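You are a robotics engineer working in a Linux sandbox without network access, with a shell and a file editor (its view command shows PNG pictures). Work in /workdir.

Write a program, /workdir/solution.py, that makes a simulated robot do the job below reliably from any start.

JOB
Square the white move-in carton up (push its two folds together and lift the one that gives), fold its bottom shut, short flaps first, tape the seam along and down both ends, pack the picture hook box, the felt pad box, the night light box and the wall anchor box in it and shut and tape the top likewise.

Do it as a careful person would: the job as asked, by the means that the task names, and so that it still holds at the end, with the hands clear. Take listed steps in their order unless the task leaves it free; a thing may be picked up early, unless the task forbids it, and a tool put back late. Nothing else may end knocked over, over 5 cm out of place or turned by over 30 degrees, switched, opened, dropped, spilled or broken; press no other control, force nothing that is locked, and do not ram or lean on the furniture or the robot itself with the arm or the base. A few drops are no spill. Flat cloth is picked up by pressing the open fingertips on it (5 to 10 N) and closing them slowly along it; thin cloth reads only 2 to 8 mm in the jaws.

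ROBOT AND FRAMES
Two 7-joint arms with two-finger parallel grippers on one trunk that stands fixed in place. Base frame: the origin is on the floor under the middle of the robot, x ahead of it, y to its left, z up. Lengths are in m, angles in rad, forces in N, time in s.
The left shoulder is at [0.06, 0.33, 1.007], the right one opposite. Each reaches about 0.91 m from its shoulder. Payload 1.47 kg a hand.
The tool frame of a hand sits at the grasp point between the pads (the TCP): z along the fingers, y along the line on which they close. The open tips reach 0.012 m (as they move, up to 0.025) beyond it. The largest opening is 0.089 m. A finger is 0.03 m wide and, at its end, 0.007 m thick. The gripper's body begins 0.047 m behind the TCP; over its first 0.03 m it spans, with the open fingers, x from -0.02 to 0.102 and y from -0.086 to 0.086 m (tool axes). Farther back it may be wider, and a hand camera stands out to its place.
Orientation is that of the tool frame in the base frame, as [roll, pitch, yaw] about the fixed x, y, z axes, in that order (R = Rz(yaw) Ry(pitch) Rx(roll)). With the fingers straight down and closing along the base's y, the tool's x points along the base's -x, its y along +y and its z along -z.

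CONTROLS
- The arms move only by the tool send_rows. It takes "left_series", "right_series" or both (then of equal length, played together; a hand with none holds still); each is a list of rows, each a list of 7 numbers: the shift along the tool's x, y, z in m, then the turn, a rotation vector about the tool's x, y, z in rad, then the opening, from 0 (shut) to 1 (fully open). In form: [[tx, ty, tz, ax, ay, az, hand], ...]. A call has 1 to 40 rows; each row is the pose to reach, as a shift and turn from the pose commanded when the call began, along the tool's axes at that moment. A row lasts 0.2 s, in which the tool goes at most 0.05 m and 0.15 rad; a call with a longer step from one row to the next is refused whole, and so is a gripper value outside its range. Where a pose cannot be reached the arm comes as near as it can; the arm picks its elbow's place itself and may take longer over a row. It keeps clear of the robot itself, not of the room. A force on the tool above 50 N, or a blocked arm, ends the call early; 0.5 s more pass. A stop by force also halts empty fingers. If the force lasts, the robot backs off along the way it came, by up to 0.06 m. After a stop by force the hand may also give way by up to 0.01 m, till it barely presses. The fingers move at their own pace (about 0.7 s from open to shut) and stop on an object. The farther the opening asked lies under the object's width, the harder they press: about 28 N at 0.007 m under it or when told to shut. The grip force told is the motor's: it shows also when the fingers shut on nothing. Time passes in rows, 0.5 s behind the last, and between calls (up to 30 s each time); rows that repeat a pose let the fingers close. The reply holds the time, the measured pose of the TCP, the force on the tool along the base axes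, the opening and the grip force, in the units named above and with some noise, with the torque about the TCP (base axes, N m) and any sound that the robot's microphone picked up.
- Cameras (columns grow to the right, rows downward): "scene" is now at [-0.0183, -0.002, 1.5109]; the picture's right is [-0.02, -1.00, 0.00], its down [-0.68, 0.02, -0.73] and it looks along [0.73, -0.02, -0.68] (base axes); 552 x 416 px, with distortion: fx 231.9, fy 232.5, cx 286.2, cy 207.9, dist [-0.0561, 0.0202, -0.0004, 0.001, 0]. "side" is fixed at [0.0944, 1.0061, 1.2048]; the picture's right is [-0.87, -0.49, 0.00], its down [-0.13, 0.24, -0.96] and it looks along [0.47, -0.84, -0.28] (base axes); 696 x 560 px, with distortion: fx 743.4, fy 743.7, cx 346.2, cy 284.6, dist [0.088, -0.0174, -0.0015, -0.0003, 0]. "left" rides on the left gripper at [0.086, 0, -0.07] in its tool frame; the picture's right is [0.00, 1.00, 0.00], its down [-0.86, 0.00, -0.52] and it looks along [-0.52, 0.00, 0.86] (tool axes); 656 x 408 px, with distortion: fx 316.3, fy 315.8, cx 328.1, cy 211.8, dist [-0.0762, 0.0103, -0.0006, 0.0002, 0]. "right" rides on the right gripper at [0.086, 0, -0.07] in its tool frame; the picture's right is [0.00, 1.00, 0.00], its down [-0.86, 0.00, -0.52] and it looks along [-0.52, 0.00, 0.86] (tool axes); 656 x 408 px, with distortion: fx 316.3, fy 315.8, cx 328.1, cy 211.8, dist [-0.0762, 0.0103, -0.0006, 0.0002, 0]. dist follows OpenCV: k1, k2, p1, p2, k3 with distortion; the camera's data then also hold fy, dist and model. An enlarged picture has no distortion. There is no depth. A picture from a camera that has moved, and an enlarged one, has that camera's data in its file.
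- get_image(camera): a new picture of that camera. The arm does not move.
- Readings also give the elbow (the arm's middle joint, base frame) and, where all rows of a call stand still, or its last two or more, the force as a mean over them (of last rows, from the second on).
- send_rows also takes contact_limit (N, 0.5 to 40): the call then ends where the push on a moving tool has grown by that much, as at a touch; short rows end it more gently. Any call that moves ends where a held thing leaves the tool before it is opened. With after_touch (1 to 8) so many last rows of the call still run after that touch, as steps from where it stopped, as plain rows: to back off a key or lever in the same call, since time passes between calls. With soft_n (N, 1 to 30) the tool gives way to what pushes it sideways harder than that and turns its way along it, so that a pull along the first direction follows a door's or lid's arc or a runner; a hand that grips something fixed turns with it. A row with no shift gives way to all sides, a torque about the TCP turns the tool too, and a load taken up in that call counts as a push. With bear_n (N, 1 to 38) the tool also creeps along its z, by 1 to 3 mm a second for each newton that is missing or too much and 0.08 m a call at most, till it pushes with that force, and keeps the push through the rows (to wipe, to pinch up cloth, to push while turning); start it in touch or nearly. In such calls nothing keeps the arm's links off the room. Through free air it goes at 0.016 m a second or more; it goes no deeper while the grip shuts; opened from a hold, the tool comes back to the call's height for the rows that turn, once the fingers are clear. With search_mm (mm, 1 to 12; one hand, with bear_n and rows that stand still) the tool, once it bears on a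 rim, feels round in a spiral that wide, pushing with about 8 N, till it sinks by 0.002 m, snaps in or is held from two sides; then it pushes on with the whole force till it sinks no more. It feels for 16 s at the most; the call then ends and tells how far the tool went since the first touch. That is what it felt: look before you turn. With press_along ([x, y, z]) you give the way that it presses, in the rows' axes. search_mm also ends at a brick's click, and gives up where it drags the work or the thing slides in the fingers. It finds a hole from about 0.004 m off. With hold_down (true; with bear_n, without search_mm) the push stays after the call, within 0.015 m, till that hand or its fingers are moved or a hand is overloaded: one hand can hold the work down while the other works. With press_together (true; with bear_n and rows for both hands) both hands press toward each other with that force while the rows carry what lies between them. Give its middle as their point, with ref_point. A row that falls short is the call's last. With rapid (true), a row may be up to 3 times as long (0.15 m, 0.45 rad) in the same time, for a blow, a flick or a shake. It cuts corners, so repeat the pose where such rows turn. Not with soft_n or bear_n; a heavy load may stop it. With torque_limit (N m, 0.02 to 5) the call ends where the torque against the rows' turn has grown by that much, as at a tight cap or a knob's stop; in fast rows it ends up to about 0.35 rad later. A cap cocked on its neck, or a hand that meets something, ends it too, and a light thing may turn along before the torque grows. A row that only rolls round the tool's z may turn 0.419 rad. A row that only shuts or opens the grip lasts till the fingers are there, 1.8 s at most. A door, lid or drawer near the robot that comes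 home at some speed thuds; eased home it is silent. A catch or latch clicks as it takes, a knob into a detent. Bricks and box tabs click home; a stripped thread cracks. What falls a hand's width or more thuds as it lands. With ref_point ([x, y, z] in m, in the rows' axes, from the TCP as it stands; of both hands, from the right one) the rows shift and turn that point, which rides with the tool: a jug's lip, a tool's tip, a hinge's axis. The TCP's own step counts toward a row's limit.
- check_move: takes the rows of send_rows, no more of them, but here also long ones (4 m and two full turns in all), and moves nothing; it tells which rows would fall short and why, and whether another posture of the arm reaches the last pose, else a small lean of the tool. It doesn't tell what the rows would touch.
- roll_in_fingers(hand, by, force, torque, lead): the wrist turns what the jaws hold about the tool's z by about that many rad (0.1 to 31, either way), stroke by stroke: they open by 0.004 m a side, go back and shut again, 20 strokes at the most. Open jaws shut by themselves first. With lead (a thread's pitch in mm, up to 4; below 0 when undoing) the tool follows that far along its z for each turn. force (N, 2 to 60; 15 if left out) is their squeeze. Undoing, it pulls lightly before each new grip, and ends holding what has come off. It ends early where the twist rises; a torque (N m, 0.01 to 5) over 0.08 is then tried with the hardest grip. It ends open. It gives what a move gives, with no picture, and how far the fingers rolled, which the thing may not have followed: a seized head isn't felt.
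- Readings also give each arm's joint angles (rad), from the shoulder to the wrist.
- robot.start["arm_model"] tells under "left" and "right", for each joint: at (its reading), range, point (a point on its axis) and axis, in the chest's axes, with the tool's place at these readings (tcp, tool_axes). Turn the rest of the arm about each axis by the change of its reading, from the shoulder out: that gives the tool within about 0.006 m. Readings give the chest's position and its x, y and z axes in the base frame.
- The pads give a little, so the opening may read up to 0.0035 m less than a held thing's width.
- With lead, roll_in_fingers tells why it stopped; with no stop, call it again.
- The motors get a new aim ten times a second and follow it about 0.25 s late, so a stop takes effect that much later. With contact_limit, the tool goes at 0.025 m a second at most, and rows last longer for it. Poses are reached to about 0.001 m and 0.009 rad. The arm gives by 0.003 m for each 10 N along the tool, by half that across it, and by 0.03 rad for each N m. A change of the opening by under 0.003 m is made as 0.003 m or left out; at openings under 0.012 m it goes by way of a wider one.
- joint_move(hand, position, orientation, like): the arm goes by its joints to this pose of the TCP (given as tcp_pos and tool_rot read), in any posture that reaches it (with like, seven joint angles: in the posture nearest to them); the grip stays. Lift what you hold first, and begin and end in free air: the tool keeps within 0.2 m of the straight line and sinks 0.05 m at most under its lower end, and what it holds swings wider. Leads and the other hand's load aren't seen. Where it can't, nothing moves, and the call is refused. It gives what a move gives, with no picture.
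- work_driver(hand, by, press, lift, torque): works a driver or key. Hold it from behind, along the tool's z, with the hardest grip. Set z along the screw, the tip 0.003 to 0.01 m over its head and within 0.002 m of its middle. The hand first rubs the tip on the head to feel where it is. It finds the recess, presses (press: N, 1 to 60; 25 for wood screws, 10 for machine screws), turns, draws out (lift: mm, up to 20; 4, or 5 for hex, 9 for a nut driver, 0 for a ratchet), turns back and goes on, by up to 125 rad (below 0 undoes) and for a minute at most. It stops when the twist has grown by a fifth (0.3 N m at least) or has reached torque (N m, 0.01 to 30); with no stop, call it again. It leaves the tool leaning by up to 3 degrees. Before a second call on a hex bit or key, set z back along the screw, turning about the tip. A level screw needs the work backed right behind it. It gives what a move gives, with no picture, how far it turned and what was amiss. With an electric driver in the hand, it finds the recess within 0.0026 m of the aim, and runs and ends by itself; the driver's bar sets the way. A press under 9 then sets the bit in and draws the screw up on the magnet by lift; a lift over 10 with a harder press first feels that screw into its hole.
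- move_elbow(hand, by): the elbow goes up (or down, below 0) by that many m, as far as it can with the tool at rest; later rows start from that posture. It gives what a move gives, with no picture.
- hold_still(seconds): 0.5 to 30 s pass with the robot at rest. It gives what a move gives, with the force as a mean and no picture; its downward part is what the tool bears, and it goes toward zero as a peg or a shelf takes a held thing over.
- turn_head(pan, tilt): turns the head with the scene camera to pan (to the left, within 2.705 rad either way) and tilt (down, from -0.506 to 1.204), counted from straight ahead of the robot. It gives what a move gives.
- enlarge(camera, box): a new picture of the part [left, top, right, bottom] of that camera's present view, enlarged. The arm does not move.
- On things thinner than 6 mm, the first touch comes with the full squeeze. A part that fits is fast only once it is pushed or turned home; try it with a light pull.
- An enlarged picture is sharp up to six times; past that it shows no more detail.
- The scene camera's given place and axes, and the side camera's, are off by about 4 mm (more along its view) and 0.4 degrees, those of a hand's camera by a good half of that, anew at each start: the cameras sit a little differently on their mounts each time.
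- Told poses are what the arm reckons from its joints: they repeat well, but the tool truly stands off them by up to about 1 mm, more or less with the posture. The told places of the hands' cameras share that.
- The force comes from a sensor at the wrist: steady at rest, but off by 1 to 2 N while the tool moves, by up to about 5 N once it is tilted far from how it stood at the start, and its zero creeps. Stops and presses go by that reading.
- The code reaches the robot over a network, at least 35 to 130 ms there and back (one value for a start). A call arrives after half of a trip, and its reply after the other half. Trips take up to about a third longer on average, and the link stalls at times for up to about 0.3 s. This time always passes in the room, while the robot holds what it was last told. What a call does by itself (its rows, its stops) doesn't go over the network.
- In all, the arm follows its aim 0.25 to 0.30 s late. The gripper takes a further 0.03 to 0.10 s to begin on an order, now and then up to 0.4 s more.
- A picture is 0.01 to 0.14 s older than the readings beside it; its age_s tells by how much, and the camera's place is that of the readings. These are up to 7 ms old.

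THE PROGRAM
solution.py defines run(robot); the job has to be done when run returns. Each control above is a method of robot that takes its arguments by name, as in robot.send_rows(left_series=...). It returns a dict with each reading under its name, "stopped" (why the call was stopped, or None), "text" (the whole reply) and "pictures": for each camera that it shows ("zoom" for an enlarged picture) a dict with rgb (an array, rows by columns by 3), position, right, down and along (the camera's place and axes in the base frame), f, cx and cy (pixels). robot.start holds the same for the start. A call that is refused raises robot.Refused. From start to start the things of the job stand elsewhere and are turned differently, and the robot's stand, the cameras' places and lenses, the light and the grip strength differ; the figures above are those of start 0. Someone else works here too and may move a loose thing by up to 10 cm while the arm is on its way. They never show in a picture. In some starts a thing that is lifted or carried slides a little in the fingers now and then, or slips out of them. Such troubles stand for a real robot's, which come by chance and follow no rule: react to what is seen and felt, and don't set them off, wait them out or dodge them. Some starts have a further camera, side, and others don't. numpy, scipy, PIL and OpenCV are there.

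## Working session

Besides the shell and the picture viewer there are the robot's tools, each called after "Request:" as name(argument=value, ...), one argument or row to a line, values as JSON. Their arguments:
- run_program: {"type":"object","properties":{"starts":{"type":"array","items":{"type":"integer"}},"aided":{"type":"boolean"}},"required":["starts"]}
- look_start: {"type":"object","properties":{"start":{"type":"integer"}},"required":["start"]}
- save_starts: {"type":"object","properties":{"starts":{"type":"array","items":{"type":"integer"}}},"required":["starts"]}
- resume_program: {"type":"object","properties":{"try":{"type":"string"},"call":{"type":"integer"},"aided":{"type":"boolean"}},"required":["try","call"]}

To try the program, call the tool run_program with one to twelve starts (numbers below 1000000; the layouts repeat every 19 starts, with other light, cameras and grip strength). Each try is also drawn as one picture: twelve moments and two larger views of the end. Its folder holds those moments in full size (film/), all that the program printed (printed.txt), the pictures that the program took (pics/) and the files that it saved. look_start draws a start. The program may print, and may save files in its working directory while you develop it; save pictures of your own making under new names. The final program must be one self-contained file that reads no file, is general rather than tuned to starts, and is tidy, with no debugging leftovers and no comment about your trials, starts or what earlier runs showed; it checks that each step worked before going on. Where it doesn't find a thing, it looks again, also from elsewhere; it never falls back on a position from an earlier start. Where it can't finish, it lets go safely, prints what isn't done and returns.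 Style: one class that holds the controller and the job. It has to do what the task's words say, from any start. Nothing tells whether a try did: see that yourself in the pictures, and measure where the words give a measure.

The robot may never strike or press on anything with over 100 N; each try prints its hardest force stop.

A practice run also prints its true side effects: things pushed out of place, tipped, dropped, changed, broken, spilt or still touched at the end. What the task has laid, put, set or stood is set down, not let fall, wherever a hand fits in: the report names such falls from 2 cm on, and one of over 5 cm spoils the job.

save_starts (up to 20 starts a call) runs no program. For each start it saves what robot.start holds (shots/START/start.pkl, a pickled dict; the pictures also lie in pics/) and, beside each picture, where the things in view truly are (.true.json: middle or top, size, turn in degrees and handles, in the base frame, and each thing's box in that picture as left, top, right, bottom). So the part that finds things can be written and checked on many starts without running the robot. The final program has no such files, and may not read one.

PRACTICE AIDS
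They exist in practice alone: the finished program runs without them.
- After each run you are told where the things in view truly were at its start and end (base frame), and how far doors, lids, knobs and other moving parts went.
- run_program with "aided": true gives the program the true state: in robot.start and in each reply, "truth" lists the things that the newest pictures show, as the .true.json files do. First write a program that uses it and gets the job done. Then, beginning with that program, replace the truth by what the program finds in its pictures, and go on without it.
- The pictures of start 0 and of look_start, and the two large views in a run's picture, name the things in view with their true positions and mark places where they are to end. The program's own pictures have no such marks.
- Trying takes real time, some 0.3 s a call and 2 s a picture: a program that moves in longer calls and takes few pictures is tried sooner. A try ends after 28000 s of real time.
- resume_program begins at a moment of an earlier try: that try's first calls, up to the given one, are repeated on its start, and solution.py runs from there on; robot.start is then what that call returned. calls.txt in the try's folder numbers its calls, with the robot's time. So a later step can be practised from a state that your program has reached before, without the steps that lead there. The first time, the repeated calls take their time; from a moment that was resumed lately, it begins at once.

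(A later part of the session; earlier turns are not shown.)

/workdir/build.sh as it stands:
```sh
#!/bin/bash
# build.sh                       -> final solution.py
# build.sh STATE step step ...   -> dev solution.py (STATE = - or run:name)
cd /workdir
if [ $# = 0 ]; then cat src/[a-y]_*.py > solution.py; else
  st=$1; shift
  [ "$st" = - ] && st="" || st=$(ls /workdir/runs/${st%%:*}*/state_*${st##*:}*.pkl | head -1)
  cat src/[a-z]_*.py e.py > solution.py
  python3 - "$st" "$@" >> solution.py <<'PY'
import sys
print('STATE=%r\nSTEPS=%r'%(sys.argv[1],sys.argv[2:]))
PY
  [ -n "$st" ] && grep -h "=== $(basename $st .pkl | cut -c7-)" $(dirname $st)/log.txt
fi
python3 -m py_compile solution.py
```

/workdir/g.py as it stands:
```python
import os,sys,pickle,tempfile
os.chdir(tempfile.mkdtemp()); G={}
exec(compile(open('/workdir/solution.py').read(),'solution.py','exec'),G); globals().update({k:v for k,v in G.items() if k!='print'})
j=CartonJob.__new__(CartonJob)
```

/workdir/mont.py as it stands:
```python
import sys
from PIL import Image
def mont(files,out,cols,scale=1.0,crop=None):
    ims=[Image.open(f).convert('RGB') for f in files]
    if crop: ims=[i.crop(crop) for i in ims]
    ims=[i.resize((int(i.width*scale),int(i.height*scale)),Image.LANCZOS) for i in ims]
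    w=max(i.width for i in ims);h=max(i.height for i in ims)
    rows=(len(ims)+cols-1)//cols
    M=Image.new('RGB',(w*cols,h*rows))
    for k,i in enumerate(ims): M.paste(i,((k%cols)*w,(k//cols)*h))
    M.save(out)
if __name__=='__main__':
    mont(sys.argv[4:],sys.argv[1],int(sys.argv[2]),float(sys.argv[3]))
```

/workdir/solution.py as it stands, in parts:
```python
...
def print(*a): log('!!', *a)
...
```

```bash
cd /workdir; awk 'NR>=486{printf "%d:%.1f%s ", $1,$2-p,substr($4,1,1)} {p=$2}' runs/110_start193/calls.txt; echo; awk 'NR>=478{printf "%d:%.1f%s ", $1,$2-p,substr($4,1,1)} {p=$2}' runs/111_start193/calls.txt; echo; grep -v '^  fit' runs/111_start193/log.txt | tail -22 | cut -c1-200; echo; awk 'NR>=508{printf "%d:%.1f%s ", $1,$2-p,substr($4,1,1)} {p=$2}' runs/110_start191/calls.txt; echo; awk 'NR>=440{printf "%d:%.1f%s ", $1,$2-p,substr($4,1,1)} {p=$2}' runs/111_start191/calls.txt; echo; grep -v '^  fit' runs/111_start191/log.txt | tail -18 | cut -c1-200
```

```text
486:8.5s 487:1.7s 488:1.3s 489:0.9s 490:0.8s 491:0.9s 492:1.1s 493:1.1s 494:1.1s 495:1.0s 496:0.9s 497:0.9s 498:0.9s 499:0.9s 500:0.8s 501:0.9s 502:1.9s 503:1.9s 504:1.7s 505:3.6j 506:1.1s 507:5.3s 508:1.8s 509:0.2e 510:0.2e 511:0.1e 
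478:1.1s 479:1.0s 480:2.5s 481:1.3s 482:1.1s 483:2.5s 484:2.0s 485:4.7s 486:8.5s 487:1.0s 488:1.1s 489:1.5s 490:5.3s 491:2.3s 492:0.1e 493:0.3e 494:0.2e 
473 R0.338,-0.126,0.955 F3.5,-0.5,-0.3 w0.0220 heard: rip | C=0.589,-0.266,0.792/166/90 hook=0.649,-0.220,0.764/-103/0 inhand=44,-16,6/0 anch=0.588,-0.206,0.790/76/6
474 R0.339,-0.127,0.955 F4.7,-0.8,-0.7 w0.0220 | C=0.590,-0.266,0.792/166/90 pad=0.580,-0.204,0.760/-104/6 hook=0.650,-0.220,0.764/-103/0 inhand=44,-16,4/-1
475 L0.610,-0.117,0.866 F0.9,-1.2,-14.5 R0.341,-0.127,0.954 F5.5,-0.9,-0.6 w0.0220 | ligh=0.657,-0.222,0.800/-104/0 inhand=44,-18,6/-1 anch=0.589,-0.206,0.790/76/6
476 R0.341,-0.127,0.945 F5.3,-1.2,-0.8 w0.0220 | C=0.591,-0.266,0.792/166/90 pad=0.581,-0.204,0.760/-104/6 ligh=0.657,-0.223,0.800/-104/0 hook=0.651,-0.220,0.764/-103/0 anch=0.589,-0.207,0.790/76/6
477 R0.341,-0.127,0.934 F4.8,-0.8,-0.4 w0.0220 heard: rip | inhand=44,-16,4/-1
478 R0.341,-0.128,0.923 F5.0,-1.0,-0.8 w0.0224 heard: rip | inhand=44,-18,4/-1 anch=0.589,-0.207,0.790/77/6
479 R0.341,-0.127,0.911 F4.8,-1.1,-0.9 w0.0224 | inhand=44,-16,4/-1
480 R0.371,-0.135,0.950 F4.5,-0.8,-0.3 w0.0224 | inhand=44,-18,6/-1
481 R0.382,-0.137,0.959 F3.6,-0.3,0.2 w0.0224 | inhand=44,-16,6/-1
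482 R0.389,-0.139,0.965 F4.2,-1.0,0.8 w0.0224 heard: snap | inhand=44,-16,4/-1
483 R0.349,-0.130,0.944 F-0.6,0.1,-0.1 w0.0220 | inhand=44,-18,6/-1
484 R0.416,-0.147,0.985 F-0.3,-0.2,0.0 w0.0220 | inhand=44,-18,4/-1
485 R0.413,-0.380,0.858 F-1.7,0.1,-2.0 w0.0220 | pad=0.581,-0.205,0.760/-104/6
486 R0.665,-0.638,0.777 F-3.5,0.8,-4.1 w0.0220 | gun=0.706,-0.611,0.770/12/1
487 R0.678,-0.652,0.776 F-3.5,0.8,-4.7 w0.0220 | gun=0.717,-0.624,0.770/14/1
488 R0.679,-0.652,0.776 F-3.7,1.0,-8.1 | gun=0.717,-0.625,0.769/14/0
489 R0.676,-0.651,0.896 F-3.5,0.8,-7.5 | 
490 L0.446,0.420,1.074 F-0.1,0.6,0.0 R0.466,-0.643,1.074 F-3.5,0.9,-7.7 | 
491 L0.380,0.640,1.080 F0.1,0.8,0.7 R0.380,-0.640,1.080 F-4.1,0.9,-7.8 | 
  found ((-,-,-,-),2) (0.6064,-0.1883,-14.2) lw=87 ERR -1,4,-0.2
=== s15 call 493 t=1027 carton (0.6064,-0.1883,-14.2) L-0.8,-0.1,0.0,1.8,-0.0,1.4,-0.8 R-0.8,-0.1,0.0,1.8,0.0,1.4,-0.8
=== end call 494 t=1027 carton (0.6064,-0.1883,-14.2) L-0.8,-0.1,0.0,1.8,-0.0,1.4,-0.8 R-0.8,-0.1,0.0,1.8,0.0,1.4,-0.8

508:1.0s 509:1.0s 510:1.1s 511:1.0s 512:2.4s 513:1.6s 514:2.0s 515:6.2s 516:8.2s 517:1.2s 518:1.2s 519:1.0s 520:1.2s 521:1.9s 522:1.8s 523:0.8s 524:5.1j 525:1.0s 526:5.3s 527:1.8s 528:0.0e 529:0.1e 530:0.1e 
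440:0.8s 441:0.8s 442:1.0s 443:1.0s 444:1.0s 445:1.0s 446:2.5s 447:1.6s 448:2.0s 449:4.8s 450:8.3s 451:1.2s 452:1.3s 453:5.2s 454:2.1s 455:0.0e 456:0.3e 457:0.0e 
440 R0.347,-0.006,0.955 F4.8,-2.4,0.3 w0.0220 QR-0.1,-0.3,0.7,3.0,2.6,1.3,-0.7 | C=0.568,-0.192,0.792/155/90
441 R0.348,-0.007,0.955 F7.3,-2.8,-0.9 w0.0220 QR-0.1,-0.3,0.7,3.0,2.6,1.3,-0.7 | C=0.569,-0.193,0.792/155/90 pad=0.572,-0.131,0.760/-115/5 ligh=0.639,-0.161,0.800/-116/0 hook=0.636,-0.160,0.764/-115/
442 L0.616,-0.049,0.866 F-0.9,0.3,-14.5 R0.348,-0.007,0.945 F6.8,-2.8,-1.0 w0.0220 QR-0.1,-0.3,0.7,3.0,2.6,1.3,-0.7 | inhand=48,-18,6/0
443 R0.348,-0.007,0.934 F5.9,-2.5,-0.5 w0.0220 heard: rip QR-0.1,-0.2,0.7,3.0,2.6,1.3,-0.8 | inhand=48,-18,8/0
444 R0.347,-0.007,0.922 F6.4,-2.6,-0.8 w0.0220 heard: rip QR-0.1,-0.1,0.7,2.9,2.6,1.3,-0.9 | 
445 R0.348,-0.007,0.911 F6.2,-2.6,-1.0 w0.0220 heard: snap, rip QR-0.1,-0.0,0.7,2.9,2.6,1.4,-0.9 | 
446 R0.377,-0.020,0.951 F5.1,-2.3,0.2 w0.0224 heard: snap, rip QR-0.1,-0.2,0.6,2.9,2.5,1.3,-0.5 | 
447 R0.355,-0.011,0.944 F-0.3,0.1,0.1 w0.0220 QR-0.1,-0.2,0.7,2.9,2.6,1.3,-0.5 | 
448 R0.419,-0.041,0.985 F-0.2,0.0,0.1 w0.0220 QR-0.1,-0.2,0.5,2.8,2.3,1.3,0.1 | inhand=46,-18,8/0
449 R0.404,-0.310,0.857 F0.1,0.2,-0.1 w0.0220 heard: snap | inhand=48,-18,6/0
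450 R0.573,-0.590,0.777 F-0.7,0.1,-3.4 w0.0220 | gun=0.620,-0.574,0.769/0/0
451 R0.572,-0.590,0.776 F-0.7,0.1,-4.3 | gun=0.619,-0.574,0.769/0/0
452 R0.572,-0.590,0.896 F-0.6,0.0,-4.2 | 
453 L0.438,0.468,1.075 F-0.3,0.0,-0.2 R0.428,-0.627,1.075 F-0.7,0.1,-4.0 | C=0.568,-0.192,0.792/155/90 pad=0.571,-0.129,0.760/-115/5 ligh=0.638,-0.159,0.800/-115/0 hook=0.635,-0.158,0.764/-115/0 anch=
454 L0.380,0.640,1.080 F-0.4,-0.1,-0.4 R0.380,-0.640,1.080 F-0.9,0.0,-4.3 | 
  found ((-,-,-,-),2) (0.5949,-0.1190,-25.0) lw=87 ERR -4,3,-0.0
=== s15 call 456 t=913 carton (0.5949,-0.1190,-25.0) L-0.8,-0.1,0.0,1.8,0.0,1.4,-0.8 R-0.7,-0.1,-0.1,1.8,-0.0,1.4,-0.8
=== end call 457 t=913 carton (0.5949,-0.1190,-25.0) L-0.8,-0.1,0.0,1.8,0.0,1.4,-0.8 R-0.7,-0.1,-0.1,1.8,-0.0,1.4,-0.8
```

```bash
cd /workdir; cat tabs.py | head -40; grep -c snap runs/111_start*/log.txt; grep snap runs/111_start191/log.txt | cut -c1-120; python3 mont.py v/a.png 3 0.9 $(for s in 190 191 193; do ls runs/111_start$s/pics/*zoom.png | tail -2 | head -1; done)
```

```text
exec(open('/workdir/g.py').read())
import glob,json,re
from PIL import Image
rows=[]
for run in sorted(glob.glob('/workdir/runs/%s*'%sys.argv[1])):
    L=open(run+'/log.txt').read(); ims=[]
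    zooms=sorted(glob.glob(run+'/pics/*zoom.png')); calls=[int(l.split()[0]) for l in open(run+'/calls.txt') if 'enlarge' in l]
    for tag,mid,d in (('s07',ON_FLAPS,0),('s09',UPRIGHT,1),('end',UPRIGHT,0)):
        m=re.search(r'=== %s call (\d+) t=\d+ carton \(([^)]*)\)'%tag,L)
        if not m: ims.append(np.zeros((130,90,3),np.uint8)); continue
        k=max(i for i,c in enumerate(calls) if c<=int(m.group(1)))+d; p=json.load(open(zooms[k][:-4]+'.json')); p['rgb']=np.array(Image.open(zooms[k]).convert('RGB'))
        pl,_=G['_fit'](p,seen_edges(p,Place(*eval(m.group(2))),standing(mid,SHORT_UP if d else SHUT)),Place(*eval(m.group(2))),0.02,3)
        z,y=np.meshgrid(mid+0.065-np.arange(130)*.001,0.045-np.arange(90)*.001,indexing='ij')
        im=sample(p['rgb'],project(p,placed(pl,np.stack([z*0-LENGTH/2-CARD,y,z],-1)))); ims.append(im)
        o=colours(im)['orange'][:,35:55].mean(1)>0.5; e=np.flatnonzero(np.diff(np.r_[0,o,0]))
        print(run[-8:],tag,e-12,end=' | ')
    print(); rows.append(np.vstack(ims))
Image.fromarray(cv2.resize(np.hstack(rows),None,fx=1.6,fy=1.6)).save('/workdir/v/a.png')
runs/111_start190/log.txt:2
runs/111_start191/log.txt:4
runs/111_start193/log.txt:2
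185 R0.380,-0.032,1.023 F4.8,-1.7,-0.7 w0.0220 heard: snap QR-0.0,-0.5,0.4,2.9,2.3,1.2,-0.1 | inhand=48,-18,8/0
445 R0.348,-0.007,0.911 F6.2,-2.6,-1.0 w0.0220 heard: snap, rip QR-0.1,-0.0,0.7,2.9,2.6,1.4,-0.9 | 
446 R0.377,-0.020,0.951 F5.1,-2.3,0.2 w0.0224 heard: snap, rip QR-0.1,-0.2,0.6,2.9,2.5,1.3,-0.5 | 
449 R0.404,-0.310,0.857 F0.1,0.2,-0.1 w0.0220 heard: snap | inhand=48,-18,6/0
```

View /workdir/v/a.png

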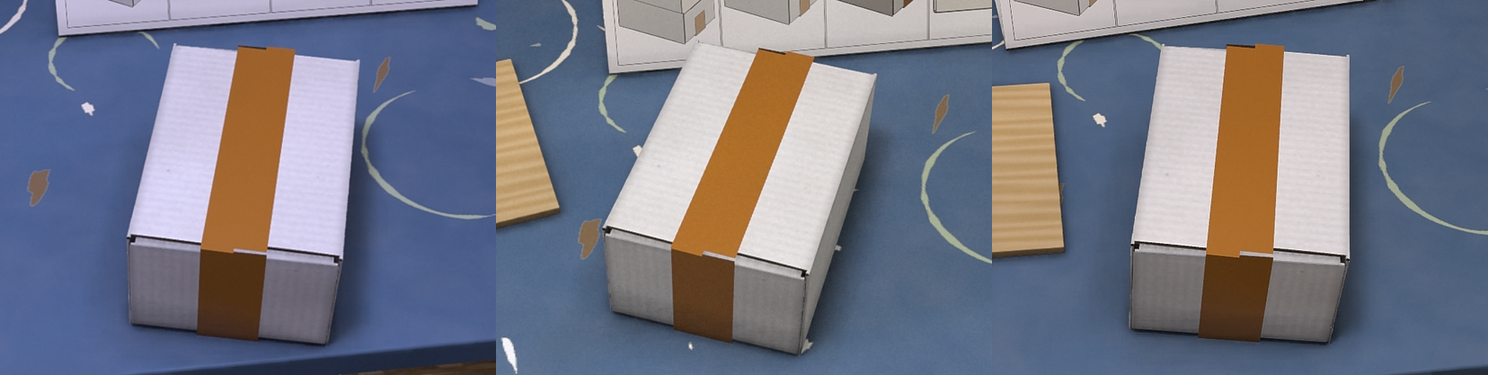

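```bash
cd /workdir; ./build.sh; cmp solution.py v/final_110.py && echo "solution.py == final_110"; awk 'length>120' solution.py | wc -l; python3 - <<'E'
import ast,re,collections
src=open('/workdir/solution.py').read(); t=ast.parse(src)
words=collections.Counter(re.findall(r'[A-Za-z_]\w*',src))
names=[n.name for n in ast.walk(t) if isinstance(n,(ast.FunctionDef,ast.ClassDef))]
names+=[x.id for n in t.body if isinstance(n,ast.Assign) for y in n.targets for x in ast.walk(y) if isinstance(x,ast.Name)]
names+=[(a.asname or a.name).split('.')[0] for n in t.body if isinstance(n,(ast.Import,ast.ImportFrom)) for a in n.names]
print('unused:',[n for n in names if words[n]<2 and n not in('run','__init__')])
print('file/truth use:',re.findall(r'\bopen\(|truth|pickle|imwrite|\.save\(',src))
E
```

```text
solution.py == final_110
0
unused: []
file/truth use: []
```

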